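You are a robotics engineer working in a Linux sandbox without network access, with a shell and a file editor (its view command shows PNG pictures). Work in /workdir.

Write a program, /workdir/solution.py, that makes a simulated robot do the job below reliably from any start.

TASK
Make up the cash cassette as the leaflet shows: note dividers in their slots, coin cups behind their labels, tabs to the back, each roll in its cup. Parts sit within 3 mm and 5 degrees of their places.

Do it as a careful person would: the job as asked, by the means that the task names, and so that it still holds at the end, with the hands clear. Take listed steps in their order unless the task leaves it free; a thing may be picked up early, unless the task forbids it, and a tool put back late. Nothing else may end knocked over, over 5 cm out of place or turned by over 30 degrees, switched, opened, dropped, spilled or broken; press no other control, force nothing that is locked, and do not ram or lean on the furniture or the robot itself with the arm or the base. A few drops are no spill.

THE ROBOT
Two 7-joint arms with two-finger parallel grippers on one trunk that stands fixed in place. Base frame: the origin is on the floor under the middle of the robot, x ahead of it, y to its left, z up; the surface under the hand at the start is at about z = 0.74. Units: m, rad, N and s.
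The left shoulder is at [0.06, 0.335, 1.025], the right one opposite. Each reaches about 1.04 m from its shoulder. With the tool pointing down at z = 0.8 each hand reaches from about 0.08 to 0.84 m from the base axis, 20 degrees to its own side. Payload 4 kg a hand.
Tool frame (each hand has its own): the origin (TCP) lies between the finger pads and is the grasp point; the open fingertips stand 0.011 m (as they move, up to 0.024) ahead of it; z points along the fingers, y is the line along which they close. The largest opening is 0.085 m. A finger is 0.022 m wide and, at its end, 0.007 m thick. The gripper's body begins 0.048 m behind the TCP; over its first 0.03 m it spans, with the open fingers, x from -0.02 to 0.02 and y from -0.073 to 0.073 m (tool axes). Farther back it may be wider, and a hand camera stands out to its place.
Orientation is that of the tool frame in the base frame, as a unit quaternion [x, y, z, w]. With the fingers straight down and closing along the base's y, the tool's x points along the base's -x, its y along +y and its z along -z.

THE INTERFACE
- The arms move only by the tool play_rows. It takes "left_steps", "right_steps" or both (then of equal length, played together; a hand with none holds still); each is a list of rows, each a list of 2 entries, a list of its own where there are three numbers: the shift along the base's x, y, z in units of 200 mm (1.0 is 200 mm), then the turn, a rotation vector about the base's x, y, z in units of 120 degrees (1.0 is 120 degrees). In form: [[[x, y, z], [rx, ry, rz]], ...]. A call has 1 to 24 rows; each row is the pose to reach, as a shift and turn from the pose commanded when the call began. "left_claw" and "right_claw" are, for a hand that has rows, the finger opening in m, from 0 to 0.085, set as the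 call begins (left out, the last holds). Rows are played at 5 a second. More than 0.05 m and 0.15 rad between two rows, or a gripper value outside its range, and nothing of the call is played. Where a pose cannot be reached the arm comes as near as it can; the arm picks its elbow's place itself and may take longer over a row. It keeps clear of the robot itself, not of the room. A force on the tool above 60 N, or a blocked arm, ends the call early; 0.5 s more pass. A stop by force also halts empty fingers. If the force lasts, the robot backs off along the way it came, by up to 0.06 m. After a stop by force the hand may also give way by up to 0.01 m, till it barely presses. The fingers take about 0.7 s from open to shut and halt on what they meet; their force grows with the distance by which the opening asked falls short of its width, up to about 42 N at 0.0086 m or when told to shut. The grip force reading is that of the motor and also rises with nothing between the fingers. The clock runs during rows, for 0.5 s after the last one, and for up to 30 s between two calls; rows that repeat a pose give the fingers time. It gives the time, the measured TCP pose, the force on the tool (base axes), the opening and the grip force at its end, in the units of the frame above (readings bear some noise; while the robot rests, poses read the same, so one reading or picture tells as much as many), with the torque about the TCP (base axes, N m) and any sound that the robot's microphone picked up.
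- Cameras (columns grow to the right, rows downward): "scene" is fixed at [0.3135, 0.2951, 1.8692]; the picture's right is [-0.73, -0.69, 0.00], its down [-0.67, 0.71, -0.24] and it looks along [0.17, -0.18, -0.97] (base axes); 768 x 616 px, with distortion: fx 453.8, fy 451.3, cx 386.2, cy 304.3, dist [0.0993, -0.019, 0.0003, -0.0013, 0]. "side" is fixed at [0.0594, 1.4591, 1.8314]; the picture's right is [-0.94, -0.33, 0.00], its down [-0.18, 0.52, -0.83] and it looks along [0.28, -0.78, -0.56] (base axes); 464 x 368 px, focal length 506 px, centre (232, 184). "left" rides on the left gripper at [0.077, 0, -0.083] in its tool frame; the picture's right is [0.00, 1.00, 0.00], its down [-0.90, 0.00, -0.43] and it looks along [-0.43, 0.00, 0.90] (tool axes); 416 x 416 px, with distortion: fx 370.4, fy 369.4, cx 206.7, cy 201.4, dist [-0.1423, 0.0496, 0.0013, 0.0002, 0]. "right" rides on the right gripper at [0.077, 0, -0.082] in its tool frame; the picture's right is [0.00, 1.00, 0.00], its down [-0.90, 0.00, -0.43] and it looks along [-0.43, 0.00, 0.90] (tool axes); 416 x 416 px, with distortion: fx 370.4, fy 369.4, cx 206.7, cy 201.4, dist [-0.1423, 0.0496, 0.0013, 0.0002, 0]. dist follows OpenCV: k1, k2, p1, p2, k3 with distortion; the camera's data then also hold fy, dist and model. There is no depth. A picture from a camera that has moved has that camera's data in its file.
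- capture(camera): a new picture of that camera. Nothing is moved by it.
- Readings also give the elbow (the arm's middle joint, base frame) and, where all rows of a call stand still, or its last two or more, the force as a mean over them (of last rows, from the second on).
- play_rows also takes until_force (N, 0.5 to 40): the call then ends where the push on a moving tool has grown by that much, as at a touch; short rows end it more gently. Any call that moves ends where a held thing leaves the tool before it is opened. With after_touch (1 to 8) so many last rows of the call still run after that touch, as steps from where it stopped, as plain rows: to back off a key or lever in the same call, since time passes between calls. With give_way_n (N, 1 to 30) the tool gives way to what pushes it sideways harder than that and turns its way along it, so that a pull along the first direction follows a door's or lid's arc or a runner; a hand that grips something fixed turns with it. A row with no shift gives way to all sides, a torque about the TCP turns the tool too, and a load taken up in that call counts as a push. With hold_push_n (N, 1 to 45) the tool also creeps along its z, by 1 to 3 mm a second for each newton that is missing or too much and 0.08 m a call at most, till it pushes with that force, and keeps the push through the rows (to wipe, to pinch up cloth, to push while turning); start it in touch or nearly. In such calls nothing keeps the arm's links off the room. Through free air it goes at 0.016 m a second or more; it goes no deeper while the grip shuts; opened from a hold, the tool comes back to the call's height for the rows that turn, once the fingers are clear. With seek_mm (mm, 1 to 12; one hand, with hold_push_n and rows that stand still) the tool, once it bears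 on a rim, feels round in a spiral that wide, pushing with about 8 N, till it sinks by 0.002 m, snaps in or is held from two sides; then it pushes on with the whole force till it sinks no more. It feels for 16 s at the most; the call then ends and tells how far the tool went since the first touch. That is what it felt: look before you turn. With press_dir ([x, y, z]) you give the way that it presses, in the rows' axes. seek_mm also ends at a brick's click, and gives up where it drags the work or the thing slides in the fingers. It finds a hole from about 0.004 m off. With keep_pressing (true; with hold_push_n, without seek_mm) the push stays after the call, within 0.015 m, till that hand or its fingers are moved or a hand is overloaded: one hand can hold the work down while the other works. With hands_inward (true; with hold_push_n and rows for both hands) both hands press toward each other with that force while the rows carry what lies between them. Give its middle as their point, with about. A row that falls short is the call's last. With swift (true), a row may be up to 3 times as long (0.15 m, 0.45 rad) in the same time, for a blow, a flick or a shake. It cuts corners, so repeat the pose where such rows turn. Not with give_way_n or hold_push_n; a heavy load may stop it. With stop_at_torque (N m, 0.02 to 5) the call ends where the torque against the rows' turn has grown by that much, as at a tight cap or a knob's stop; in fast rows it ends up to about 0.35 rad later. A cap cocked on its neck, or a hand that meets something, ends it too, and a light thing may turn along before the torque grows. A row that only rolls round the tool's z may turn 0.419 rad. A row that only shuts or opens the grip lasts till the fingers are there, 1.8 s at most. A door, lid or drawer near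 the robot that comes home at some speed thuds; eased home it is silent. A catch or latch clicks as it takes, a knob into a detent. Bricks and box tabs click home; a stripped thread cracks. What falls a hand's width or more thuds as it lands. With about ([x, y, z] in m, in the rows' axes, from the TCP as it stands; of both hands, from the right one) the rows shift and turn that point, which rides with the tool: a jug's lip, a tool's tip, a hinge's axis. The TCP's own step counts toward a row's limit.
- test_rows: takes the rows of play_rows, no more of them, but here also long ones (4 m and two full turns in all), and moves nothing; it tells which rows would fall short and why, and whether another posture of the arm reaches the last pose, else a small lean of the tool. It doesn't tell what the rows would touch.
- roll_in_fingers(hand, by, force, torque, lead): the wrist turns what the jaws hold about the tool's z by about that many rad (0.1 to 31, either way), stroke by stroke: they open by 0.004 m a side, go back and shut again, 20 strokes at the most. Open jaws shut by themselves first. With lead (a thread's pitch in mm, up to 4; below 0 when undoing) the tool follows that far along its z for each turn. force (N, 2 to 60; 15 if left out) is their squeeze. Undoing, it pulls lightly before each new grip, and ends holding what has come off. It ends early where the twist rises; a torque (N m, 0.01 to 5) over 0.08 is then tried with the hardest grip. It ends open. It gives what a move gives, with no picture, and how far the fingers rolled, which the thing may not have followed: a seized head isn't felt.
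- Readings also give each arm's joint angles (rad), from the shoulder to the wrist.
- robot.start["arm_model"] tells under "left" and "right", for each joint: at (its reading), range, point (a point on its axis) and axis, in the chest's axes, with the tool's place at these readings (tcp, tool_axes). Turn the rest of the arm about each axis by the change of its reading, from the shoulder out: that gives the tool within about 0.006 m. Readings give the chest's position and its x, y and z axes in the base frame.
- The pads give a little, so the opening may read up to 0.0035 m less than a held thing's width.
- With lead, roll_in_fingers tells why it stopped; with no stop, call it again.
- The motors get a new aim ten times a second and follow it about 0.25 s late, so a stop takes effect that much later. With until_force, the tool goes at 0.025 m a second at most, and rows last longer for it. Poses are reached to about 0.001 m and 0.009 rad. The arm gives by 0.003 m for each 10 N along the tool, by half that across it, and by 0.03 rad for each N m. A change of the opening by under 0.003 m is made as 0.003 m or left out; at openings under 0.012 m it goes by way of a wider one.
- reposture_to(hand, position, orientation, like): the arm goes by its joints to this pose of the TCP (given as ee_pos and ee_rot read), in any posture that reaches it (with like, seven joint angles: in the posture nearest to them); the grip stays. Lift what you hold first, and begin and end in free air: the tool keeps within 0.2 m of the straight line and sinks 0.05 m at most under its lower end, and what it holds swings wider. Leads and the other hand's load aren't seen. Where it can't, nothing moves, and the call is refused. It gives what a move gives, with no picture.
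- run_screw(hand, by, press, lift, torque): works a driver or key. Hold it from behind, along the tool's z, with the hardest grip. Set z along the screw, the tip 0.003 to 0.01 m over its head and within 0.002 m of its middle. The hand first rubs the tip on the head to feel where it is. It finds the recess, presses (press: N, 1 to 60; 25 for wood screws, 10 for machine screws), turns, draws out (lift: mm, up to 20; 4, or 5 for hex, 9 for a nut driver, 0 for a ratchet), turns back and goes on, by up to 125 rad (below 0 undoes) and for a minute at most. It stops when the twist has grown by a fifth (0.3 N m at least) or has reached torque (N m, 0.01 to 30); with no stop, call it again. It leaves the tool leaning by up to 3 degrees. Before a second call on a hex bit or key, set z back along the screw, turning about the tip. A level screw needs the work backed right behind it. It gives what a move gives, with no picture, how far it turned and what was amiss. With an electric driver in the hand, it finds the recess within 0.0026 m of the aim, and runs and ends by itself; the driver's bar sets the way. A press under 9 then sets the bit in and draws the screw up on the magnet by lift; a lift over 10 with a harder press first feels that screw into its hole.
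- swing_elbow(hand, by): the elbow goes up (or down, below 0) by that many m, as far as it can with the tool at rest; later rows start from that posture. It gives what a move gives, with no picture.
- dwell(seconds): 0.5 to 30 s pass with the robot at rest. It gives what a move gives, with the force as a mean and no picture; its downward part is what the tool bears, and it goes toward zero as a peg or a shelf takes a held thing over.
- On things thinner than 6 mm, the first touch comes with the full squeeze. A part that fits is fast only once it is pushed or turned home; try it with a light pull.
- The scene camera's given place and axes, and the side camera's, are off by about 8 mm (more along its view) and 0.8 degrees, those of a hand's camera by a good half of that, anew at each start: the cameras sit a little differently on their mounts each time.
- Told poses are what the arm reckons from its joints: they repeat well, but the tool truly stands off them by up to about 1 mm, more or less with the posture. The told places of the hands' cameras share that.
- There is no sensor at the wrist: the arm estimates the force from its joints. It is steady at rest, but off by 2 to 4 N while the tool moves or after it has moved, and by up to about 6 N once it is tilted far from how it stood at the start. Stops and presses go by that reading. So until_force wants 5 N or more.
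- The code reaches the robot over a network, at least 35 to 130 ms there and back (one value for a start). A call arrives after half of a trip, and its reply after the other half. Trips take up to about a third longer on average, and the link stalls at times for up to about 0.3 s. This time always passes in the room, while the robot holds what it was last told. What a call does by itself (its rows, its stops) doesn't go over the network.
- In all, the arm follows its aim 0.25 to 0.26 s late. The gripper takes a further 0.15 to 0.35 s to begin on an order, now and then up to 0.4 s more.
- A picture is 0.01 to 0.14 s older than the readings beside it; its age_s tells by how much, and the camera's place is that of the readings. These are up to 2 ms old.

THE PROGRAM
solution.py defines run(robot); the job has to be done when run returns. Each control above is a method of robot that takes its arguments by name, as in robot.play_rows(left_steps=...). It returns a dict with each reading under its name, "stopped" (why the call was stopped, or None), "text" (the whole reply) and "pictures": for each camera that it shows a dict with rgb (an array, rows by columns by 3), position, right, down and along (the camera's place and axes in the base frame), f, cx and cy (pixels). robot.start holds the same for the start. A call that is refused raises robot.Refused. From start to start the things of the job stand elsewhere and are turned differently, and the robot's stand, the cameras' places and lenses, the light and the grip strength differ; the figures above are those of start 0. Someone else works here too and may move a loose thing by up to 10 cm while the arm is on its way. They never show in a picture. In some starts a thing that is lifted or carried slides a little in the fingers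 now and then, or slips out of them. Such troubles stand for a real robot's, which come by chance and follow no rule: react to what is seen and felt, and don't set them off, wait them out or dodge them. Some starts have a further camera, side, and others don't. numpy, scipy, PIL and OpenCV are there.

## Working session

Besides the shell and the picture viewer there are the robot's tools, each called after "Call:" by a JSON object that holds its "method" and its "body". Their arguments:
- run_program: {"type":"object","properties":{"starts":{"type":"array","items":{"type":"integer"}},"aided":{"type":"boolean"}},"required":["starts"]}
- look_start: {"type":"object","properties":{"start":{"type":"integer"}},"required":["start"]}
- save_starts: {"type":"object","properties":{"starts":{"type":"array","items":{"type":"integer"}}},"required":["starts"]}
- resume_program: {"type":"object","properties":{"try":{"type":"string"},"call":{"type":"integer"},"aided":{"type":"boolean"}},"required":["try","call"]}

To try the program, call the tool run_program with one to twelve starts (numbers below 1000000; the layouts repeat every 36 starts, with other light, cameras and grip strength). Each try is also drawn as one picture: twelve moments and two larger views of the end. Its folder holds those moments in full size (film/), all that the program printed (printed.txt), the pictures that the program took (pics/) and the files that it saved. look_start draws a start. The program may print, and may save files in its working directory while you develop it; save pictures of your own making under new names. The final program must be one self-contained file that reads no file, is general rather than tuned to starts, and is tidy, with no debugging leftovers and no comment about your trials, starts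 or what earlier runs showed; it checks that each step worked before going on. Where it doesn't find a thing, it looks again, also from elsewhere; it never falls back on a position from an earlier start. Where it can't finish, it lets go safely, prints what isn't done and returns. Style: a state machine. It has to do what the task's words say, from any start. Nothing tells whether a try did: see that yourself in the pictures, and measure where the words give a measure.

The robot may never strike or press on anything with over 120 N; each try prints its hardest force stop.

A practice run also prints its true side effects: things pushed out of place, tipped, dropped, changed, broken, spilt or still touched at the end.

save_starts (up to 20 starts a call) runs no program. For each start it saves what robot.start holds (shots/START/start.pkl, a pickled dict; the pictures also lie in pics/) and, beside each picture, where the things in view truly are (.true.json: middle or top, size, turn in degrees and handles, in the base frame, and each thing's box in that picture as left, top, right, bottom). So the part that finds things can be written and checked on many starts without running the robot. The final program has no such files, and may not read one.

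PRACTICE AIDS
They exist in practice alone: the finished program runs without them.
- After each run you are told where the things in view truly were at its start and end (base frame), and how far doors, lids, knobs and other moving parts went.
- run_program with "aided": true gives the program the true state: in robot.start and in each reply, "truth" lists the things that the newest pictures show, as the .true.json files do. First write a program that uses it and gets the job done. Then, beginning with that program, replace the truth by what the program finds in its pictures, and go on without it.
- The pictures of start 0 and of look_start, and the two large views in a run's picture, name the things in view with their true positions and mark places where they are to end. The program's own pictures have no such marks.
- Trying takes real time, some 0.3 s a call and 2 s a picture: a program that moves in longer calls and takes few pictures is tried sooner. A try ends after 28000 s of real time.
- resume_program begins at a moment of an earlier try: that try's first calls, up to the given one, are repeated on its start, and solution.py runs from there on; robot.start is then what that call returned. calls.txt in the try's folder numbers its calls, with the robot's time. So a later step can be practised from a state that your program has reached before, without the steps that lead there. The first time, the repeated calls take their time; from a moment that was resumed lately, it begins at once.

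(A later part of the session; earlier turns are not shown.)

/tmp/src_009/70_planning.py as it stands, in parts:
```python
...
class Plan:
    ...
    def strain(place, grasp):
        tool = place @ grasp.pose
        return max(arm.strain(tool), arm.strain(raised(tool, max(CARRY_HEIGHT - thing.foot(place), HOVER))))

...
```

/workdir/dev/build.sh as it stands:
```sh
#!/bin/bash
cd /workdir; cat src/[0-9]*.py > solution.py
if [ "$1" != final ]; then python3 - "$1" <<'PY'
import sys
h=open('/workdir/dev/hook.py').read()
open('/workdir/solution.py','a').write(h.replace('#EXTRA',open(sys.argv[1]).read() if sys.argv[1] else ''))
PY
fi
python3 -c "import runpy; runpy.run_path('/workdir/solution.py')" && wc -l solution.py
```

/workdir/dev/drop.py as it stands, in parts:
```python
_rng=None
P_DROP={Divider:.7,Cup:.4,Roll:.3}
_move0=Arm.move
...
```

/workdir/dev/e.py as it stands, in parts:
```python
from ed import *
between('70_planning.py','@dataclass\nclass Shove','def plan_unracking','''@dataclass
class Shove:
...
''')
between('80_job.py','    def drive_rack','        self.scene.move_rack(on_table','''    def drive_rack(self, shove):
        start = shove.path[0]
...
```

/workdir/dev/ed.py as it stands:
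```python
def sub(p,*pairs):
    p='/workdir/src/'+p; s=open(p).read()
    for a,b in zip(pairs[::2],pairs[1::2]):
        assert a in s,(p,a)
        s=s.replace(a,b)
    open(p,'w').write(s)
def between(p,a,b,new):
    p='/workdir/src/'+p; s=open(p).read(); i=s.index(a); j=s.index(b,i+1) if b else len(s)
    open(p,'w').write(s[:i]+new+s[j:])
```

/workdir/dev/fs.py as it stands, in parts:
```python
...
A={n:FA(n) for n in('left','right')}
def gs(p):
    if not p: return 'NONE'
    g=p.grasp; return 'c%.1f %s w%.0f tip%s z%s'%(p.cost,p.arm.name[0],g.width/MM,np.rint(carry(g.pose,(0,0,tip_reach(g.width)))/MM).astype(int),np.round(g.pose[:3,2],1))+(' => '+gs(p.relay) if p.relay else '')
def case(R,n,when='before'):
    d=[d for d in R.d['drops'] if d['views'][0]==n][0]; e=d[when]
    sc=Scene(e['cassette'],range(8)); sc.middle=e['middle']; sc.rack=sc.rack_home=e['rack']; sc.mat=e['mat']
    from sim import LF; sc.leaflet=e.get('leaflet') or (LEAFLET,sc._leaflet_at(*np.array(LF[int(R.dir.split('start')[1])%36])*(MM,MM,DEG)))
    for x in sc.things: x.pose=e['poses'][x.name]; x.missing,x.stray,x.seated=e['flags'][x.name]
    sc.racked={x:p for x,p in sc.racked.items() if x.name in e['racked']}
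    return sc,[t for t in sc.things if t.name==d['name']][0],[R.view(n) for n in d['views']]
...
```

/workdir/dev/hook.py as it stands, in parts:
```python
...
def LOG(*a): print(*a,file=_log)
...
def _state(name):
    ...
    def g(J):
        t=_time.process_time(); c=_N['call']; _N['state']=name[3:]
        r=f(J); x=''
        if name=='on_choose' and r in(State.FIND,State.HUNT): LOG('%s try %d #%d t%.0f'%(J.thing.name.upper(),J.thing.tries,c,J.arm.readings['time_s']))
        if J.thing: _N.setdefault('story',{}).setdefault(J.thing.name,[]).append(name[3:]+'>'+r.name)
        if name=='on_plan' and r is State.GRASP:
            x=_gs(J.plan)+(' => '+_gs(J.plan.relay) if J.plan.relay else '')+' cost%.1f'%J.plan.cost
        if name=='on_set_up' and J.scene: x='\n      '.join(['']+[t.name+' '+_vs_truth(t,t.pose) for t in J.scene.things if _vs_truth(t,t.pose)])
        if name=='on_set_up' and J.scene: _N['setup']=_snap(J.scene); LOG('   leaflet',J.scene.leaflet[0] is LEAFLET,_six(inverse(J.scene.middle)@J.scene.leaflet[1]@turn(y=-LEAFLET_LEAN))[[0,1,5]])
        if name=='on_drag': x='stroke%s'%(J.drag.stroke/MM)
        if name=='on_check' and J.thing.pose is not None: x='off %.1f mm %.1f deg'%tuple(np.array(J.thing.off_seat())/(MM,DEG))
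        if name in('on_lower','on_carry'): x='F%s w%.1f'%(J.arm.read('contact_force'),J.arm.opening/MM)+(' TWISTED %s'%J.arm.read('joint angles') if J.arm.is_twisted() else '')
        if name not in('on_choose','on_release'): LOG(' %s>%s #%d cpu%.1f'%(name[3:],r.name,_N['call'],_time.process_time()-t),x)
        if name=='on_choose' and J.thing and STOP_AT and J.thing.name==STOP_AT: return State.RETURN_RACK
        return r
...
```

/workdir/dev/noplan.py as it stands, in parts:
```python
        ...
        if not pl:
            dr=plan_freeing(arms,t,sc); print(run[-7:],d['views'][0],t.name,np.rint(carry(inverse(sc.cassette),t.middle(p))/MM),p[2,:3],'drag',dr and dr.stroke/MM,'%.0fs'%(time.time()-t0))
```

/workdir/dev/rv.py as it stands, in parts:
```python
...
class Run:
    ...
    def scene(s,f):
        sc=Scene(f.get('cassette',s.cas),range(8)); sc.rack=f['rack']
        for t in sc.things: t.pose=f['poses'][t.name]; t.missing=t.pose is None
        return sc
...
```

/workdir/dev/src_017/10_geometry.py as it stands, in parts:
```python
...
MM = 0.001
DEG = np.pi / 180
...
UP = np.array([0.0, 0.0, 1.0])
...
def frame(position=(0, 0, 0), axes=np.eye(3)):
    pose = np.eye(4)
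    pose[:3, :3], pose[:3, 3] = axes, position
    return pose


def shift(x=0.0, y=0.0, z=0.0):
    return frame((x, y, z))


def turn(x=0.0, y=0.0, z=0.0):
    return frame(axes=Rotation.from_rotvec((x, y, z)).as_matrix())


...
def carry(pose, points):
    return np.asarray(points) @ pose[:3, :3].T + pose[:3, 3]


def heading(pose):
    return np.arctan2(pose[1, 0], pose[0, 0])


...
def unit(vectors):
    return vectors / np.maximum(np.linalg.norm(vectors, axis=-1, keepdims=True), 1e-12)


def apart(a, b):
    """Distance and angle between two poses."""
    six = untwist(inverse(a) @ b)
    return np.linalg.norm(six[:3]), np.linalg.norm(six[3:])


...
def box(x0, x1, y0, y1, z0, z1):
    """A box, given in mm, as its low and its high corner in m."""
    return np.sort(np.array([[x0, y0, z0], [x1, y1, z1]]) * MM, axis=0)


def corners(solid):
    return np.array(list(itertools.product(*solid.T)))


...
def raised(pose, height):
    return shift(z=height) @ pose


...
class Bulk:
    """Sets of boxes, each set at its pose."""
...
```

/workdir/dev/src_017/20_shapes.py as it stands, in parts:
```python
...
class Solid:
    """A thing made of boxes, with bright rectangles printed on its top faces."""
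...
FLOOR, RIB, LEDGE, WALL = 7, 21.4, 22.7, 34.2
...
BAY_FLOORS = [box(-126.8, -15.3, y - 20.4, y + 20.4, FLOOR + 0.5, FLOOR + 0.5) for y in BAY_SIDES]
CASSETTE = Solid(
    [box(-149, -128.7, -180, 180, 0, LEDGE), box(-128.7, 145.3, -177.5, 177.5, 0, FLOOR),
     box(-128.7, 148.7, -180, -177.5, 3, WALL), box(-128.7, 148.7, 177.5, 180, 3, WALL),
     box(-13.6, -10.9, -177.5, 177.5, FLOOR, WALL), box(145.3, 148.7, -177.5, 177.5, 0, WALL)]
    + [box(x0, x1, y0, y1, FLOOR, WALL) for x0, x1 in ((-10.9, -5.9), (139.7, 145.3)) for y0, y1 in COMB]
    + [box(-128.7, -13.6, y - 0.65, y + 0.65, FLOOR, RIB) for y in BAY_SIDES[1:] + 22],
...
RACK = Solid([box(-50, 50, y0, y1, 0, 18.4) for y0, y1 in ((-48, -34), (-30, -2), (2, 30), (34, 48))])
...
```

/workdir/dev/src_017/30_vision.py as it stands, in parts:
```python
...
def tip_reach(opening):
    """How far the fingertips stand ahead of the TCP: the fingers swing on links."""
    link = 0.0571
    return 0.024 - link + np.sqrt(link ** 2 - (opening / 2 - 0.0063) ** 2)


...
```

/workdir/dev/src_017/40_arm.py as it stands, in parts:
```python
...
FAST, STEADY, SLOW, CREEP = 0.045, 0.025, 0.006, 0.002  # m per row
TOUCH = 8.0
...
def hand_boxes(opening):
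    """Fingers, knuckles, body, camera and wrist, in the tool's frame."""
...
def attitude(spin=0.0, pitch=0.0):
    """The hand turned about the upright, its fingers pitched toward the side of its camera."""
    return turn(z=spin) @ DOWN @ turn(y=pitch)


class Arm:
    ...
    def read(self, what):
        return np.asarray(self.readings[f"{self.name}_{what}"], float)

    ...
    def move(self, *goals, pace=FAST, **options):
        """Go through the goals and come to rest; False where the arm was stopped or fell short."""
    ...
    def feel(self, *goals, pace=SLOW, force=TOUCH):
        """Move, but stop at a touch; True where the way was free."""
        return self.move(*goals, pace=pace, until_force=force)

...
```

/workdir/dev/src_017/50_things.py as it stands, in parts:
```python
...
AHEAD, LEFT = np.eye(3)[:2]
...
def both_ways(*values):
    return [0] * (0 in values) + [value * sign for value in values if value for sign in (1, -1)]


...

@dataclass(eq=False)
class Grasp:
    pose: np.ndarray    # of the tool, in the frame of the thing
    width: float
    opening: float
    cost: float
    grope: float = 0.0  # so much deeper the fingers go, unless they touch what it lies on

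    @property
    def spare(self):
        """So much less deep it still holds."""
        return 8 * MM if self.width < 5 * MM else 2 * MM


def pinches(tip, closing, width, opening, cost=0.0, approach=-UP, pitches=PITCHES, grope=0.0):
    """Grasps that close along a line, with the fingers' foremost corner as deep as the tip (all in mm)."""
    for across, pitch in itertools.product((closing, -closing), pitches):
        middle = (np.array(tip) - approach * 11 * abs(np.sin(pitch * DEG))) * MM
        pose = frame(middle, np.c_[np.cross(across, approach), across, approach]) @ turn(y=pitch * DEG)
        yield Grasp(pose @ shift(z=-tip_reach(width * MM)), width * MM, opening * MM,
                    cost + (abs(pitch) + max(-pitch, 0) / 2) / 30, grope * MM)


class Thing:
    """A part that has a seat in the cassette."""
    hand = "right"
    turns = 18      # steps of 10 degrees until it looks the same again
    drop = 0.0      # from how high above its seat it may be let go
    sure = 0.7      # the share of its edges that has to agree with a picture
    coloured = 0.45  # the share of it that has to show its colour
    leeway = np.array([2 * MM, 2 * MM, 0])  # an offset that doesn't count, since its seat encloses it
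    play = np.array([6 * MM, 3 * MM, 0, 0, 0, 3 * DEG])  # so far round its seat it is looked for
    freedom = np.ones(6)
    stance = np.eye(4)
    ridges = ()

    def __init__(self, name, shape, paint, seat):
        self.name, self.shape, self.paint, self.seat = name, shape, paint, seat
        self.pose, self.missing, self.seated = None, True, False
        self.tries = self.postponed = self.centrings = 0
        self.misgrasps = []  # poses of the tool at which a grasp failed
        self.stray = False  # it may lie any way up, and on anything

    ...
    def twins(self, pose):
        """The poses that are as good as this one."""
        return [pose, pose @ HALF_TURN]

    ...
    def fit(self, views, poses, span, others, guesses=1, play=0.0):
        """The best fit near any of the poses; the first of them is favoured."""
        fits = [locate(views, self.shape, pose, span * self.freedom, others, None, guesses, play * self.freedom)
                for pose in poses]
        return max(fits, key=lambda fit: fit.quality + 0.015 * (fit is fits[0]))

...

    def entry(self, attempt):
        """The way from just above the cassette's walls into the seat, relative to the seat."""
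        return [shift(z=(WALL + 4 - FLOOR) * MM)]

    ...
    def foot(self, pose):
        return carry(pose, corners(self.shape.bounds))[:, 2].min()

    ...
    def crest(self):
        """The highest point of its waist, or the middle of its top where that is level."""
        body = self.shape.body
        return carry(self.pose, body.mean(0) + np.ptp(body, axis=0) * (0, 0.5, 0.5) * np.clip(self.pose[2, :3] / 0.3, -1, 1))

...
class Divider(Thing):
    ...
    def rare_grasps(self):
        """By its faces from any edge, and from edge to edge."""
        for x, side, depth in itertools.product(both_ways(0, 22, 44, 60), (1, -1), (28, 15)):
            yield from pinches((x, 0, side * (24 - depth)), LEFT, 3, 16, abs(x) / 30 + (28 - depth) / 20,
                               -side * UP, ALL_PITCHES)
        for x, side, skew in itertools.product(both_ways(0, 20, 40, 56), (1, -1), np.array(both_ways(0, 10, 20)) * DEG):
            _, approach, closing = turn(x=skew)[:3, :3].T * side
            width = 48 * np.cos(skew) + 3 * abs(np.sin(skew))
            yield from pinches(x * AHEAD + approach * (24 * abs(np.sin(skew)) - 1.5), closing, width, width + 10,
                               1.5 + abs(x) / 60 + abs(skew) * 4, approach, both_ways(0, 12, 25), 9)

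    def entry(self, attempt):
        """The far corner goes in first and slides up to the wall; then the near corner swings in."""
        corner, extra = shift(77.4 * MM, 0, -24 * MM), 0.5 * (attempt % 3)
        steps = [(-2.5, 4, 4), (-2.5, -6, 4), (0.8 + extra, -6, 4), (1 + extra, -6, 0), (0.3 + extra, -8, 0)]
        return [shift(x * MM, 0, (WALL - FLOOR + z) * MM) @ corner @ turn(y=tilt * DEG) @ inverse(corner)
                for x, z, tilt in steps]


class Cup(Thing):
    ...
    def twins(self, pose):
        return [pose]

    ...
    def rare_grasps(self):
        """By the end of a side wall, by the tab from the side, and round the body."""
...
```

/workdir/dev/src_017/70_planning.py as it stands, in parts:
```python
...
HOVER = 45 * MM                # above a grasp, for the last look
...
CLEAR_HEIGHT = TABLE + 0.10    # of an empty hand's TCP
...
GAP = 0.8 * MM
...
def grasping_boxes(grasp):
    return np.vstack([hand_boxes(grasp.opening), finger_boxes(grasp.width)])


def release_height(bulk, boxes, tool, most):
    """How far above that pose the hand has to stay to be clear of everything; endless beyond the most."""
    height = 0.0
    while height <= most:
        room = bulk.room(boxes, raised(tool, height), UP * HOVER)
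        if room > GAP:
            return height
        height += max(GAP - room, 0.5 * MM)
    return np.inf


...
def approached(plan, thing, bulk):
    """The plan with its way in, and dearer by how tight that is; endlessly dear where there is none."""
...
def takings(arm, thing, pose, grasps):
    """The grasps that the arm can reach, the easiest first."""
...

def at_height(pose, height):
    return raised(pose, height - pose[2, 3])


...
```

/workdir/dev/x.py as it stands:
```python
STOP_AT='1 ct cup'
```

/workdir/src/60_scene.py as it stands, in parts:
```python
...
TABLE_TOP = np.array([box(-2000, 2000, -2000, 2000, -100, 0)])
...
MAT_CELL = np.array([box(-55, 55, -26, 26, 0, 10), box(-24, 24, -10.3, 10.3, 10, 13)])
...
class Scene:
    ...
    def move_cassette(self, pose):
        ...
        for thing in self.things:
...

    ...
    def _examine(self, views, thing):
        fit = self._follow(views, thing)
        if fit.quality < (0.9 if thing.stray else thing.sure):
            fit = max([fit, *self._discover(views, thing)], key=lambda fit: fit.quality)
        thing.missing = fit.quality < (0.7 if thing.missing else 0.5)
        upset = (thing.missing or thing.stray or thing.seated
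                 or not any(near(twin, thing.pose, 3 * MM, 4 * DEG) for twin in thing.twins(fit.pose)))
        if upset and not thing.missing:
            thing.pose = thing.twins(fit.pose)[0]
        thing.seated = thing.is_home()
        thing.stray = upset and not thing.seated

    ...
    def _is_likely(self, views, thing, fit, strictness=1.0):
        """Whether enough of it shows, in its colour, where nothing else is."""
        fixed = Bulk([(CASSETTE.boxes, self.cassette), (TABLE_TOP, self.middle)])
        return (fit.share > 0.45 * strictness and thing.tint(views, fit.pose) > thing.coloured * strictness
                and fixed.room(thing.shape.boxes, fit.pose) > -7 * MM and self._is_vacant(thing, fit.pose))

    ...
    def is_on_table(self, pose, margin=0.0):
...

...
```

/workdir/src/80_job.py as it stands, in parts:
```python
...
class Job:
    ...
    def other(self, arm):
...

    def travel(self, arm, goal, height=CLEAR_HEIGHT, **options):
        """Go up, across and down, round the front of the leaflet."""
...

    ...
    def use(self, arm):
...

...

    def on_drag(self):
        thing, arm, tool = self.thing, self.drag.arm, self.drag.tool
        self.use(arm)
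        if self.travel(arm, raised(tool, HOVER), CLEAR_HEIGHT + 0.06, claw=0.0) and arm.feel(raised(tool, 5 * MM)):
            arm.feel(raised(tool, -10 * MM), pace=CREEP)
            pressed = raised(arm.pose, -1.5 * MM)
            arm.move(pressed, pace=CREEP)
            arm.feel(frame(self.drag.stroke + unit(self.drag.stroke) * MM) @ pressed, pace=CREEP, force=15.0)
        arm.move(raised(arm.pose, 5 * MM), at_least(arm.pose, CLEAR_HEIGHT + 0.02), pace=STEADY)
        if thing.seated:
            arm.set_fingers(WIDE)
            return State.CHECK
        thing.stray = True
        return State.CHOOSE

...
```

View /workdir/view/a.png

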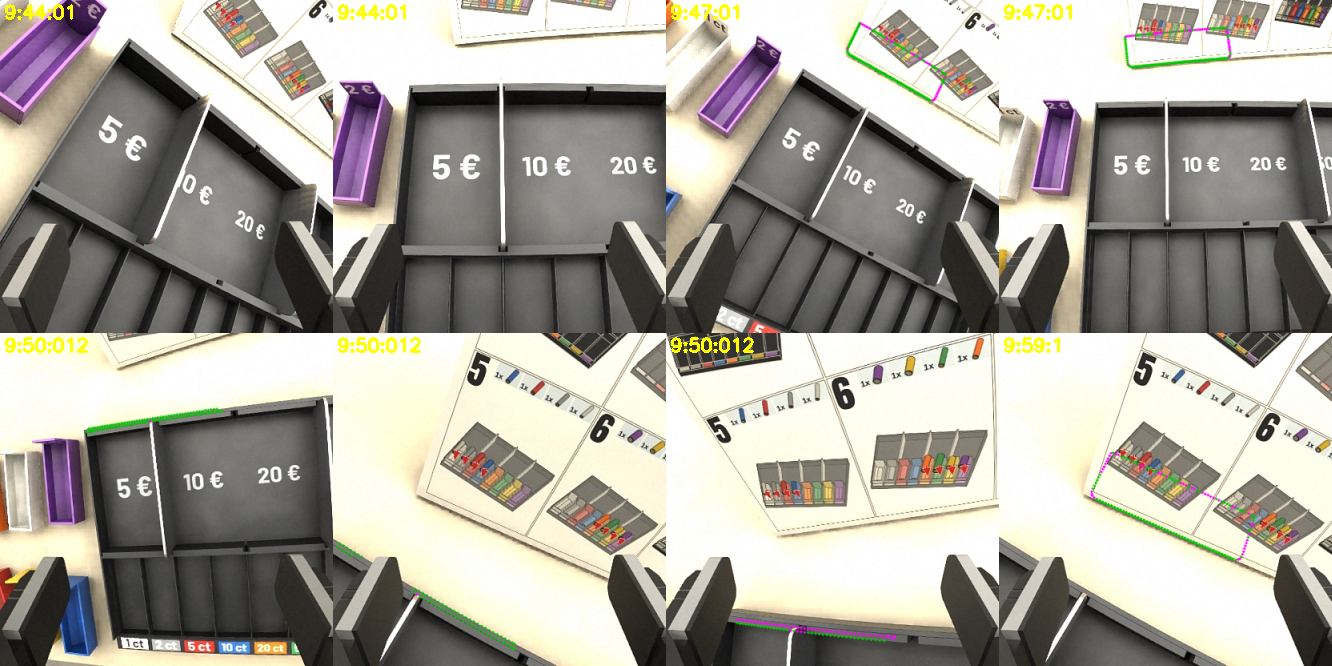

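```bash
cd /workdir/dev; python3 - <<'E'
from ed import *
sub('60_scene.py','fixed = Bulk([(CASSETTE.boxes, self.cassette), (TABLE_TOP, self.middle)])','fixed = Bulk([(CASSETTE.boxes, self.cassette), (TABLE_TOP, self.middle), self.leaflet])')
sub('50_things.py','''        self.stray = False  # it may''','''        self.drags = []  # those that have been tried on it
        self.stray = False  # it may''')
between('50_things.py','        for x, side, skew in itertools.product(both_ways(0, 20, 40, 56)','    def entry(self, attempt):\n        """The far','''        for x, side, skew, spare in itertools.product(
                both_ways(0, 20, 40, 56, 67), (1, -1), np.array(both_ways(0, 10, 20)) * DEG, (10, 5)):
            _, approach, closing = turn(x=skew)[:3, :3].T * side
            width = 48 * np.cos(skew) + 3 * abs(np.sin(skew))
            yield from pinches(x * AHEAD + approach * (24 * abs(np.sin(skew)) - 1.5), closing, width, width + spare,
                               15 / spare + abs(x) / 60 + abs(skew) * 4, approach, both_ways(0, 12, 25), 9)

''')
between('70_planning.py','@dataclass\nclass Drag','def at_height','''@dataclass
class Drag:
    """Shut fingertips move a thing along: they either bear on it, or go down behind it."""
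    arm: Arm
    tool: np.ndarray
    stroke: np.ndarray
    bearing: bool

    def repeats(self, other):
        return apart(self.tool, other.tool)[0] < 6 * MM and unit(self.stroke) @ unit(other.stroke) > 0.9


def shut_hands(arms, thing, spot, step):
    """The ways to hold shut fingertips at the spot, level with the thing's foot."""
    for arm, spin, pitch in itertools.product(arms, range(0, 360, step), both_ways(0, 12, 25)):
        tool = (shift(*spot[:2], thing.foot(thing.pose)) @ attitude(heading(thing.pose) + spin * DEG, pitch * DEG)
                @ shift(z=-tip_reach(0.0)))
        if arm.strain(tool) < np.inf:
            yield arm, tool, abs(pitch) / 10


def easiest_drag(options):
    options = [(cost + max(drag.arm.strain(frame(move) @ drag.tool) for move in (UP * 0.08, drag.stroke)), drag)
               for cost, drag in options]
    cost, drag = min(options, key=lambda option: option[0], default=(np.inf, None))
    return drag if cost < np.inf else None


def plan_drag(arms, thing, way, bulk):
    """Bear on its crest, and draw it that way."""
    hand, itself, stroke = hand_boxes(0.0), Bulk([(thing.shape.boxes, thing.pose)]), thing.stroke(way)
    options = []
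    for arm, tool, cost in shut_hands(arms, thing, thing.crest(), 45):
        tool = raised(tool, release_height(itself, hand, tool, np.inf) - GAP)
        room = min(bulk.room(hand, tool, sweep, enough=4 * MM) for sweep in (UP * 0.1, stroke))
        if room > GAP:
            options.append((cost - room / (3 * MM) - abs(tool[:3, 0] @ unit(stroke)), Drag(arm, tool, stroke, True)))
    return easiest_drag(options)


def plan_nudge(arms, thing, way, bulk):
    """Push it that way at the middle of its rear side, as low as the fingertips can go."""
    hand, itself, middle = hand_boxes(0.0), Bulk([(thing.shape.boxes, thing.pose)]), thing.middle(thing.pose)
    ahead = max((turn(z=heading(thing.pose) + angle * DEG)[:3, 0] for angle in range(0, 360, 90)), key=way.dot)
    rear = middle + ahead * ((carry(thing.pose, corners(thing.shape.body)) - middle) @ ahead).min()
    stroke, options = way + ahead * 4 * MM, []
    for arm, tool, cost in shut_hands(arms, thing, rear, 90):
        while itself.room(hand, tool, UP * 0.1) < 3 * MM:
            tool = frame(-ahead * MM) @ tool
        lift = release_height(bulk, hand, tool, 0.04, stroke)
        if lift < np.inf:
            tool = raised(tool, lift)
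            room = bulk.room(hand, raised(tool, 4 * MM), UP * 0.1, enough=4 * MM)
            if room > GAP and itself.room(hand, frame(ahead * 8 * MM) @ tool) < -0.3 * MM:
                options.append((cost + (lift - room) / (3 * MM) - abs(tool[:3, 1] @ ahead), Drag(arm, tool, stroke, False)))
    return easiest_drag(options)


def plan_freeing(arms, thing, scene):
    """The shortest untried drag after which there is room to take the thing; failing that, any that shifts it."""
    grasps, bulk, boxes = [*thing.grasps(), *thing.rare_grasps()], scene.bulk(thing), thing.shape.boxes
    lifted = raised(thing.pose, 2 * MM)
    least = min(bulk.room(boxes, lifted), 0)
    uphill = thing.crest() - thing.middle(thing.pose)

    def scrape(way):
        return max(least - bulk.room(boxes, lifted, way), 0)

    def frees(way):
        plans = [plan for arm in arms for plan in takings(arm, thing, frame(way - unit(way) * 4 * MM) @ thing.pose, grasps)]
        return any(approached(plan, thing, bulk).cost < np.inf for plan in plans[::len(plans) // 500 + 1])

    ways = [turn(z=heading(thing.pose) + angle * DEG)[:3, 0] * length * MM
            for length in (10, 18, 30, 45, 70, 100) for angle in range(0, 360, 30)]
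    ways = [way for way in ways if scrape(way) < np.linalg.norm(way) / 8 and scene.is_on_table(frame(way) @ thing.pose, 0.03)]
    others = []
    for way in sorted(ways, key=lambda way: np.linalg.norm(way) + 8 * scrape(way) + unit(way) @ uphill / 4):
        drags = (planner(arms, thing, way, bulk) for planner in (plan_nudge, plan_drag))
        drag = next((drag for drag in drags if drag and not any(map(drag.repeats, thing.drags))), None)
        if drag and frees(way):
            return drag
        others += [drag] * bool(drag)
    return min(others, key=lambda drag: abs(np.linalg.norm(drag.stroke) - 0.05) + 0.02 * drag.bearing, default=None)


''')
sub('70_planning.py','def release_height(bulk, boxes, tool, most):','def release_height(bulk, boxes, tool, most, sweep=UP * HOVER):',
'room = bulk.room(boxes, raised(tool, height), UP * HOVER)','room = bulk.room(boxes, raised(tool, height), sweep)')
between('80_job.py','    def on_drag','        arm.move(raised(arm.pose, 5 * MM), at_least','''    def on_drag(self):
        thing, drag = self.thing, self.drag
        arm, tool = drag.arm, drag.tool
        self.use(arm)
        thing.drags.append(drag)
        if self.travel(arm, raised(tool, HOVER), CLEAR_HEIGHT + 0.06, claw=0.0) and arm.feel(raised(tool, 5 * MM)):
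            free = arm.feel(raised(tool, -10 * MM if drag.bearing else -4 * MM), pace=CREEP)
            start = raised(arm.pose, -1.5 * MM) if drag.bearing else tool if free else raised(arm.pose, 0.5 * MM)
            arm.move(start, pace=CREEP)
            arm.feel(frame(drag.stroke + unit(drag.stroke) * MM) @ start, pace=CREEP, force=15.0 if drag.bearing else TOUCH)
            if not drag.bearing:
                arm.move(frame(-unit(drag.stroke) * 4 * MM) @ arm.pose, pace=CREEP)
''')
s=open('hook.py').read()
s=s.replace("x='stroke%s'%(J.drag.stroke/MM)","x='stroke%s %s'%(J.drag.stroke/MM,'bear' if J.drag.bearing else 'push')")
open('hook.py','w').write(s)
s=open('noplan.py').read().replace("dr and dr.stroke/MM","dr and (dr.stroke/MM,dr.bearing,dr.arm.name,dr.tool[:3,2])")
open('noplan.py','w').write(s)
E
./build.sh; OMP_NUM_THREADS=1 timeout 570 python3 noplan.py '014_start[29]' & OMP_NUM_THREADS=1 timeout 570 python3 noplan.py '014_start[12]?'; wait
```

```text
2328 solution.py
_start2 23 right note divider [  95. -352.   13.] [ 0.01 -0.82 -0.58] drag (array([ -6.66, -48.55,   0.  ]), False, 'right', array([ 0.21, -0.03, -0.98])) 32s
_start9 39 middle note divider [  48. -209.    8.] [-0.01 -0.96 -0.28] drag (array([73.87, -4.33, -0.  ]), False, 'right', array([ 0.,  0., -1.])) 9s
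start17 139 2 euro cup [58. 64. 34.] [-0.  0.  1.] drag (array([ -0.06, -10.  ,   0.  ]), True, 'left', array([ 0.15, -0.15, -0.98])) 2s
start25 38 middle note divider [  77. -344.   17.] [-0.   -0.7   0.72] drag (array([14.46, 30.24,  0.  ]), False, 'right', array([ 0.,  0., -1.])) 15s
start25 41 middle note divider [  90. -344.    6.] [ 0.01 -0.96  0.27] drag (array([ 0.12, 22.  ,  0.  ]), False, 'right', array([ 0.,  0., -1.])) 7s
start25 76 middle note divider [  97. -341.    1.] [ 0.   -1.   -0.03] drag (array([ 0.06, 34.  ,  0.  ]), False, 'right', array([ 0.,  0., -1.])) 7s
start29 59 1 ct cup [ 66. 258.  21.] [-0.    1.   -0.02] drag (array([ 5.61, 12.4 ,  0.  ]), False, 'left', array([ 0.,  0., -1.])) 1s
```

```bash
cd /workdir/dev; cat > t.py <<'E'
from fs import *
R=Run('014_start2'); sc,t,V=case(R,23,'after'); bulk=sc.bulk(t); G=[*t.grasps(),*t.rare_grasps()]
print(t.foot(t.pose))
parts={'table':Bulk([(TABLE_TOP,sc.middle)]),'rack':Bulk([(RACK.boxes,sc.rack)]),'mat':Bulk([(MAT_CELL,p) for p in sc.mat]),'things':Bulk([(x.shape.boxes,x.pose) for x in sc.things if x is not t and x.pose is not None])}
P=takings(A['right'],t,t.pose,G)
for r,i in sorted([(bulk.room(grasping_boxes(p.grasp),p.tool)/MM,i) for i,p in enumerate(P)])[::-1][:6]:
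    print(gs(P[i]),P[i].grasp.opening/MM,{k:round(b.room(grasping_boxes(P[i].grasp),P[i].tool)/MM,1) for k,b in parts.items()})
E
OMP_NUM_THREADS=1 python3 t.py
```

```text
0.7372730425043013
c7.0 r w46 tip[-67  -4   2] z[ 0.2 -0.9  0.3] 51.13130622770061 {'table': np.float64(-1.3), 'rack': np.float64(5.3), 'mat': np.float64(3.0), 'things': np.float64(4.7)}
c7.0 r w46 tip[67  4  2] z[-0.2  0.9  0.3] 51.13130622770061 {'table': np.float64(-1.3), 'rack': np.float64(5.3), 'mat': np.float64(3.0), 'things': np.float64(4.7)}
c5.5 r w46 tip[-67  -4   2] z[ 0.2 -0.9  0.3] 56.13130622770061 {'table': np.float64(-1.3), 'rack': np.float64(5.3), 'mat': np.float64(0.5), 'things': np.float64(3.4)}
c5.5 r w46 tip[67  4  2] z[-0.2  0.9  0.3] 56.13130622770061 {'table': np.float64(-1.3), 'rack': np.float64(5.3), 'mat': np.float64(0.5), 'things': np.float64(3.4)}
c7.5 r w46 tip[-56  -2   1] z[ 0.4 -0.9  0.3] 51.13130622770061 {'table': np.float64(-1.3), 'rack': np.float64(0.9), 'mat': np.float64(1.1), 'things': np.float64(4.6)}
c7.5 r w46 tip[56  2  1] z[-0.4  0.9  0.3] 51.13130622770061 {'table': np.float64(-1.3), 'rack': np.float64(0.9), 'mat': np.float64(1.1), 'things': np.float64(4.6)}
```

```bash
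cd /workdir/dev; python3 - <<'E'
from ed import *
sub('60_scene.py','''            thing.pose = thing.twins(fit.pose)[0]
        thing.seated''','''            pose, floors = thing.twins(fit.pose)[0], Bulk([(TABLE_TOP, self.middle), (CASSETTE_FLOOR[None], self.cassette)])
            thing.pose = raised(pose, -floors.room(thing.shape.boxes, pose, enough=0.0))
        thing.seated''')
sub('20_shapes.py','''CASSETTE = Solid(
    [box(-149, -128.7, -180, 180, 0, LEDGE), box(-128.7, 145.3, -177.5, 177.5, 0, FLOOR),''','''CASSETTE_FLOOR = box(-128.7, 145.3, -177.5, 177.5, 0, FLOOR)
CASSETTE = Solid(
    [box(-149, -128.7, -180, 180, 0, LEDGE), CASSETTE_FLOOR,''')
s=open('drop.py').read().replace("P_DROP={Divider:.7,","P_DROP={Divider:1,")+"\nSTOP_AT='1 ct cup'\n"
s+='''
_align0=Job.on_align
def _align(J):
    if J.thing.name.startswith('middle') and not _N.get('lied') and int(np.asarray(J.robot.start['pictures']['left']['rgb']).sum())%2==0:
        _N['lied']=1; LOG('   LIE'); J.scene.move_cassette(J.scene.cassette@shift(.025,-.06)@turn(z=3*DEG))
    return _align0(J)
Job.on_align=_align
'''
open('dropd.py','w').write(s)
E
./build.sh /workdir/dev/dropd.py
```

```text
2358 solution.py
```

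Call:
{"method": "run_program", "body": {"starts": [2,9,25], "aided": true}}

```text
start 2: the program ran to its end; ended at 745 s after 270 calls; force stops 0; side effects: none; picture: runs/018_start2/film.png
truly, at the start (base frame, m): note divider middle [0.651, -0.406, 0.769], turned -98.0 degrees; note divider middle [0.683, -0.41, 0.769], turned -98.0 degrees; note divider middle [0.715, -0.414, 0.769], turned -98.0 degrees; one cent cup middle [0.602, 0.246, 0.767], turned -92.0 degrees; two cent cup middle [0.437, 0.403, 0.767], turned -76.0 degrees; five cent cup middle [0.409, 0.325, 0.767], turned 92.0 degrees; ten cent cup middle [0.452, 0.175, 0.767], turned -91.0 degrees; twenty cent cup middle [0.58, 0.321, 0.767], turned -79.0 degrees; fifty cent cup middle [0.642, 0.429, 0.767], turned -89.0 degrees; one euro cup middle [0.422, 0.235, 0.767], turned -85.0 degrees; two euro cup middle [0.591, 0.174, 0.767], turned -89.0 degrees; one cent roll middle [0.426, -0.394, 0.758], turned -87.0 degrees; two cent roll middle [0.541, -0.435, 0.76], turned -87.0 degrees; five cent roll middle [0.532, -0.286, 0.761], turned -87.0 degrees; ten cent roll middle [0.423, -0.342, 0.76], turned -87.0 degrees; twenty cent roll middle [0.538, -0.386, 0.761], turned -87.0 degrees
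truly, at the end (base frame, m): note divider middle [0.597, -0.137, 0.771], turned 0.0 degrees; note divider middle [0.597, -0.05, 0.771], turned -180.0 degrees; note divider middle [0.596, 0.038, 0.771], turned -180.0 degrees; one cent cup middle [0.602, 0.246, 0.767], turned -92.0 degrees; two cent cup middle [0.437, 0.403, 0.767], turned -76.0 degrees; five cent cup middle [0.409, 0.325, 0.767], turned 92.0 degrees; ten cent cup middle [0.452, 0.175, 0.767], turned -91.0 degrees; twenty cent cup middle [0.58, 0.321, 0.767], turned -79.0 degrees; fifty cent cup middle [0.642, 0.429, 0.767], turned -89.0 degrees; one euro cup middle [0.422, 0.235, 0.767], turned -85.0 degrees; two euro cup middle [0.591, 0.174, 0.767], turned -89.0 degrees; one cent roll middle [0.426, -0.394, 0.758], turned -87.0 degrees; two cent roll middle [0.541, -0.435, 0.76], turned -87.0 degrees; five cent roll middle [0.532, -0.286, 0.761], turned -87.0 degrees; ten cent roll middle [0.423, -0.342, 0.76], turned -87.0 degrees; twenty cent roll middle [0.538, -0.386, 0.761], turned -87.0 degrees
Not done: 1 ct cup, 2 ct cup, 5 ct cup, 10 ct cup, 20 ct cup, 50 ct cup, 1 euro cup, 2 euro cup, 1 ct roll, 2 ct roll, 5 ct roll, 10 ct roll, 20 ct roll, 50 ct roll, 1 euro roll, 2 euro roll
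t745 rightD:dddH; middleD:dH; leftD:dngH

start 9: the program ran to its end; ended at 570 s after 211 calls; force stops 0; side effects: none; picture: runs/018_start9/film.png
truly, at the start (base frame, m): note divider middle [0.782, -0.26, 0.769], turned -85.0 degrees; note divider middle [0.814, -0.257, 0.769], turned -85.0 degrees; note divider middle [0.846, -0.254, 0.769], turned -85.0 degrees; one cent cup middle [0.761, 0.397, 0.767], turned -95.0 degrees; two cent cup middle [0.579, 0.551, 0.767], turned -99.0 degrees; five cent cup middle [0.584, 0.473, 0.767], turned -81.0 degrees; ten cent cup middle [0.574, 0.342, 0.767], turned -92.0 degrees; twenty cent cup middle [0.758, 0.471, 0.767], turned -88.0 degrees; fifty cent cup middle [0.774, 0.557, 0.767], turned -58.0 degrees; one euro cup middle [0.586, 0.403, 0.767], turned -87.0 degrees; two euro cup middle [0.767, 0.329, 0.767], turned -93.0 degrees; one cent roll middle [0.564, -0.233, 0.758], turned -96.0 degrees; two cent roll middle [0.671, -0.292, 0.76], turned -96.0 degrees; five cent roll middle [0.685, -0.143, 0.761], turned -96.0 degrees; ten cent roll middle [0.569, -0.182, 0.76], turned -96.0 degrees; twenty cent roll middle [0.676, -0.243, 0.761], turned -96.0 degrees
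truly, at the end (base frame, m): note divider middle [0.747, 0.012, 0.771], turned -180.0 degrees; note divider middle [0.746, 0.1, 0.771], turned -180.0 degrees; note divider middle [0.746, 0.188, 0.771], turned 0.0 degrees; one cent cup middle [0.761, 0.397, 0.767], turned -95.0 degrees; two cent cup middle [0.579, 0.551, 0.767], turned -99.0 degrees; five cent cup middle [0.584, 0.473, 0.767], turned -81.0 degrees; ten cent cup middle [0.574, 0.342, 0.767], turned -92.0 degrees; twenty cent cup middle [0.758, 0.471, 0.767], turned -88.0 degrees; fifty cent cup middle [0.774, 0.557, 0.767], turned -58.0 degrees; one euro cup middle [0.586, 0.403, 0.767], turned -87.0 degrees; two euro cup middle [0.767, 0.329, 0.767], turned -93.0 degrees; one cent roll middle [0.564, -0.233, 0.758], turned -96.0 degrees; two cent roll middle [0.671, -0.292, 0.76], turned -96.0 degrees; five cent roll middle [0.685, -0.143, 0.761], turned -96.0 degrees; ten cent roll middle [0.569, -0.182, 0.76], turned -96.0 degrees; twenty cent roll middle [0.676, -0.243, 0.761], turned -96.0 degrees
Not done: 1 ct cup, 2 ct cup, 5 ct cup, 10 ct cup, 20 ct cup, 50 ct cup, 1 euro cup, 2 euro cup, 1 ct roll, 2 ct roll, 5 ct roll, 10 ct roll, 20 ct roll, 50 ct roll, 1 euro roll, 2 euro roll
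t570 rightD:d; middleD:pd; leftD:ddH

start 25: the program ran to its end; ended at 582 s after 228 calls; force stops 0; side effects: none; picture: runs/018_start25/film.png
truly, at the start (base frame, m): note divider middle [0.776, -0.409, 0.769], turned -79.0 degrees; note divider middle [0.808, -0.403, 0.769], turned -79.0 degrees; note divider middle [0.839, -0.397, 0.769], turned -79.0 degrees; one cent cup middle [0.668, 0.25, 0.767], turned -86.0 degrees; two cent cup middle [0.528, 0.398, 0.767], turned -78.0 degrees; five cent cup middle [0.508, 0.328, 0.767], turned -93.0 degrees; ten cent cup middle [0.551, 0.174, 0.767], turned -91.0 degrees; twenty cent cup middle [0.772, 0.315, 0.767], turned -89.0 degrees; fifty cent cup middle [0.669, 0.395, 0.767], turned -98.0 degrees; one euro cup middle [0.522, 0.251, 0.767], turned -95.0 degrees; two euro cup middle [0.68, 0.182, 0.767], turned -93.0 degrees; one cent roll middle [0.535, -0.44, 0.758], turned -90.0 degrees; two cent roll middle [0.647, -0.489, 0.76], turned -90.0 degrees; five cent roll middle [0.648, -0.34, 0.761], turned -90.0 degrees; ten cent roll middle [0.536, -0.389, 0.76], turned -90.0 degrees; twenty cent roll middle [0.647, -0.44, 0.761], turned -90.0 degrees
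truly, at the end (base frame, m): note divider middle [0.696, -0.138, 0.771], turned 0.0 degrees; note divider middle [0.697, -0.05, 0.771], turned -180.0 degrees; note divider middle [0.696, 0.038, 0.771], turned -180.0 degrees; one cent cup middle [0.668, 0.25, 0.767], turned -86.0 degrees; two cent cup middle [0.528, 0.398, 0.767], turned -78.0 degrees; five cent cup middle [0.508, 0.328, 0.767], turned -93.0 degrees; ten cent cup middle [0.551, 0.174, 0.767], turned -91.0 degrees; twenty cent cup middle [0.772, 0.315, 0.767], turned -89.0 degrees; fifty cent cup middle [0.669, 0.395, 0.767], turned -98.0 degrees; one euro cup middle [0.522, 0.251, 0.767], turned -95.0 degrees; two euro cup middle [0.68, 0.182, 0.767], turned -93.0 degrees; one cent roll middle [0.535, -0.44, 0.758], turned -90.0 degrees; two cent roll middle [0.647, -0.489, 0.76], turned -90.0 degrees; five cent roll middle [0.648, -0.34, 0.761], turned -90.0 degrees; ten cent roll middle [0.536, -0.389, 0.76], turned -90.0 degrees; twenty cent roll middle [0.647, -0.44, 0.761], turned -90.0 degrees
Not done: 1 ct cup, 2 ct cup, 5 ct cup, 10 ct cup, 20 ct cup, 50 ct cup, 1 euro cup, 2 euro cup, 1 ct roll, 2 ct roll, 5 ct roll, 10 ct roll, 20 ct roll, 50 ct roll, 1 euro roll, 2 euro roll
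t582 rightD:dH; middleD:dH; leftD:pdH
```

```bash
cd /workdir/dev; W=125 ./lg 018_start2 'RIGHT NOTE' | grep -v -E "fit v|set_down|rack v|hunt>|carry>" | head -90; grep -c LIE ../runs/018*/log.txt
```

```text
RIGHT NOTE DIVIDER try 1 #37 t103
 plan>GRASP #39 r w3 tip[0 0 -4] z[0. 0. -1.] cost0.0
 fingers 0: w 2.8 f 27 F [0.3 -0.8 0.3]
 fingers 0: w 0.0 f 26 F [-0.3 -0.6 -1.4]
 DROP
RIGHT NOTE DIVIDER try 2 #50 t136
 survey v21 right note divider stray [65. -74. 36.] up[-0. -1. -0.] q0.98 err[-0.2 -0.1 0.]
 plan>GRASP #56 cpu13.9 r w48 tip[67 4 0] z[-0.2 -1. 0.] => l w3 tip[0 0 -2] z[0.1 0. -1.] cost6.0
 fingers 0: w 47.7 f 29 F [-3.5 -1.2 9.]
 #62 STOP  4 (right hand): LEFT THE TOOL
 feel stop: off [-0.9 -0.8 -13.3] F [1.4 -1. -1.] w 36.3
RIGHT NOTE DIVIDER try 3 #64 t188
 survey v25 right note divider stray [67. -71. 36.] up[0. 1. 0.] q0.99 err[-0.3 0.2 0.3]
 plan>GRASP #70 cpu12.5 r w48 tip[67 4 0] z[-0.2 -1. 0.] => l w3 tip[0 0 -2] z[0.1 0. -1.] cost6.0
 fingers 0: w 47.7 f 31 F [-3.5 -0.3 9.8]
 #76 STOP  4 (right hand): LEFT THE TOOL
 feel stop: off [0. -2.9 -14.8] F [1.9 0. 0.2] w 15.5
RIGHT NOTE DIVIDER try 4 #78 t228
 survey v29 right note divider stray [72. -61. 36.] up[-0. -1. -0.] q0.99 err[-0.6 -0.2 -0.2]
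 plan>GRASP #84 cpu13.8 r w48 tip[56 4 0] z[-0.2 -1. 0.] => l w3 tip[-15 0 -2] z[0.1 0. -1.] cost6.1
 fingers 0: w 48.0 f 31 F [-0.8 -0.9 0.]
 fingers 0: w 2.8 f 27 F [0.7 -0.3 2.1]
 hand_over>CARRY #102 cpu3.7 
 WEAK CASSETTE v40 q0.00 [0.2 0.1 0. 0. 0. 0.3]
 lower>CHECK #116 F[0.6 0.8 -1.5] w18.0 TWISTED [0.8 1. 0.2 0.8 -0.1 1.3 -0.7]
 check>CHOOSE #118 off 0.5 mm 0.1 deg
MIDDLE NOTE DIVIDER try 1 #118 t335
 reposture left
 plan>GRASP #122 r w3 tip[0 0 -4] z[0. 0. -1.] cost0.0
 fingers 0: w 2.8 f 27 F [2.1 -0.7 2.3]
 fingers 0: w 0.0 f 26 F [0. -0.9 -1.9]
 DROP
MIDDLE NOTE DIVIDER try 2 #133 t372
 survey v45 middle note divider stray [119. -357. 18.] up[-0. -1. -0.] q0.98 err[-0.2 -0.1 0.2]
 plan>GRASP #139 cpu5.8 r w48 tip[67 -4 0] z[-0.2 1. 0.] => l w3 tip[0 0 -2] z[0.1 0. -1.] cost5.9
 fingers 0: w 48.0 f 31 F [0.5 -0.9 0.9]
 fingers 0: w 2.8 f 27 F [2.4 -0.8 2.1]
 hand_over>CARRY #159 cpu4.5 
 lower>CHECK #173 F[1.1 1.2 0.1] w18.0
 check>CHOOSE #175 off 0.6 mm 0.3 deg
LEFT NOTE DIVIDER try 1 #175 t486
 plan>GRASP #178 r w3 tip[0 0 -4] z[0. 0. -1.] cost0.0
 fingers 0: w 2.8 f 27 F [0.7 -1.9 0.4]
 fingers 0: w 0.0 f 25 F [-1.5 -0.2 -1.6]
 DROP
LEFT NOTE DIVIDER try 2 #190 t522
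 survey v61 left note divider stray [51. -33. 24.] up[-0.2 -1. 0.] q1.00 err[-0.9 -0.3 0.6]
 plan>DRAG #196 cpu5.2 
 #199 STOP  8 (right hand): force
 feel stop: off [0.5 0.6 8.8] F [0.5 -0.7 1.7] w 0.0
 drag>CHOOSE #202 stroke[-4.8 -8.8 0.] bear
LEFT NOTE DIVIDER try 3 #202 t573
 survey v64 left note divider stray [47. -42. 25.] up[-0.2 -1. 0.] q0.99 err[-0.6 0.1 1.4]
 plan>GRASP #208 cpu7.9 r w48 tip[-67 -2 0] z[0.4 0.9 0.2] => l w3 tip[15 0 -4] z[0. 0. -1.] cost7.9
 #212 STOP  7 (right hand): force
 feel stop: off [-0.9 -0.2 4.4] F [0.2 -0.4 0.] w 58.3
 fingers 0: w 0.0 f 24 F [-1.5 -2.9 5.]
 grasp>CHOOSE #215 
LEFT NOTE DIVIDER try 4 #215 t625
 survey v68 left note divider stray [51. -45. 25.] up[-0.2 -1. 0.] q0.99 err[-0.6 0.1 0.9]
 plan>GRASP #221 cpu5.5 r w48 tip[20 -4 0] z[0.2 1. 0.] => l w3 tip[-44 0 -1] z[0.3 0. -1.] cost10.2
 fingers 0: w 48.0 f 31 F [-0.7 -0.5 2.9]
 fingers 0: w 3.7 f 27 F [2.3 -1.7 0.8]
 hand_over>CARRY #239 cpu3.9 
 lower>CHECK #253 F[0.6 -0.7 0.4] w16.1 TWISTED [0.6 0.7 -0.1 1.6 0.4 0.7 -0.9]
 check>CHOOSE #255 off 0.5 mm 0.4 deg
1 CT CUP try 1 #255 t713
 return_rack>INSPECT #255 
 survey v82 right note divider seated q0.85 err[-1.5 -1.2 0.4]
 survey v85 left note divider seated q0.95 err[0.2 0.8 0.2]
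 inspect>FINISH #268 cpu5.0 
 reposture left
 finish>DONE #270 
../runs/018_start2/log.txt:0
../runs/018_start25/log.txt:0
../runs/018_start9/log.txt:0
```

```bash
cd /workdir/dev; python3 - <<'E'
from ed import *
sub('50_things.py','15 / spare + abs(x) / 60 + abs(skew) * 4,','15 / spare + max(abs(x) / 60, abs(x) / 4 - 13) + abs(skew) * 4,\n                              ')
s=open('dropd.py').read().replace("int(np.asarray(J.robot.start['pictures']['left']['rgb']).sum())%2==0","_rng.random()<.4")
s+='''
def _fin(J,f=Job.on_finish):
    if J.scene: J.scene.things=J.scene.things[:3]
    return f(J)
Job.on_finish=_fin
'''
open('dropd.py','w').write(s)
E
./build.sh /workdir/dev/dropd.py
```

```text
2364 solution.py
```

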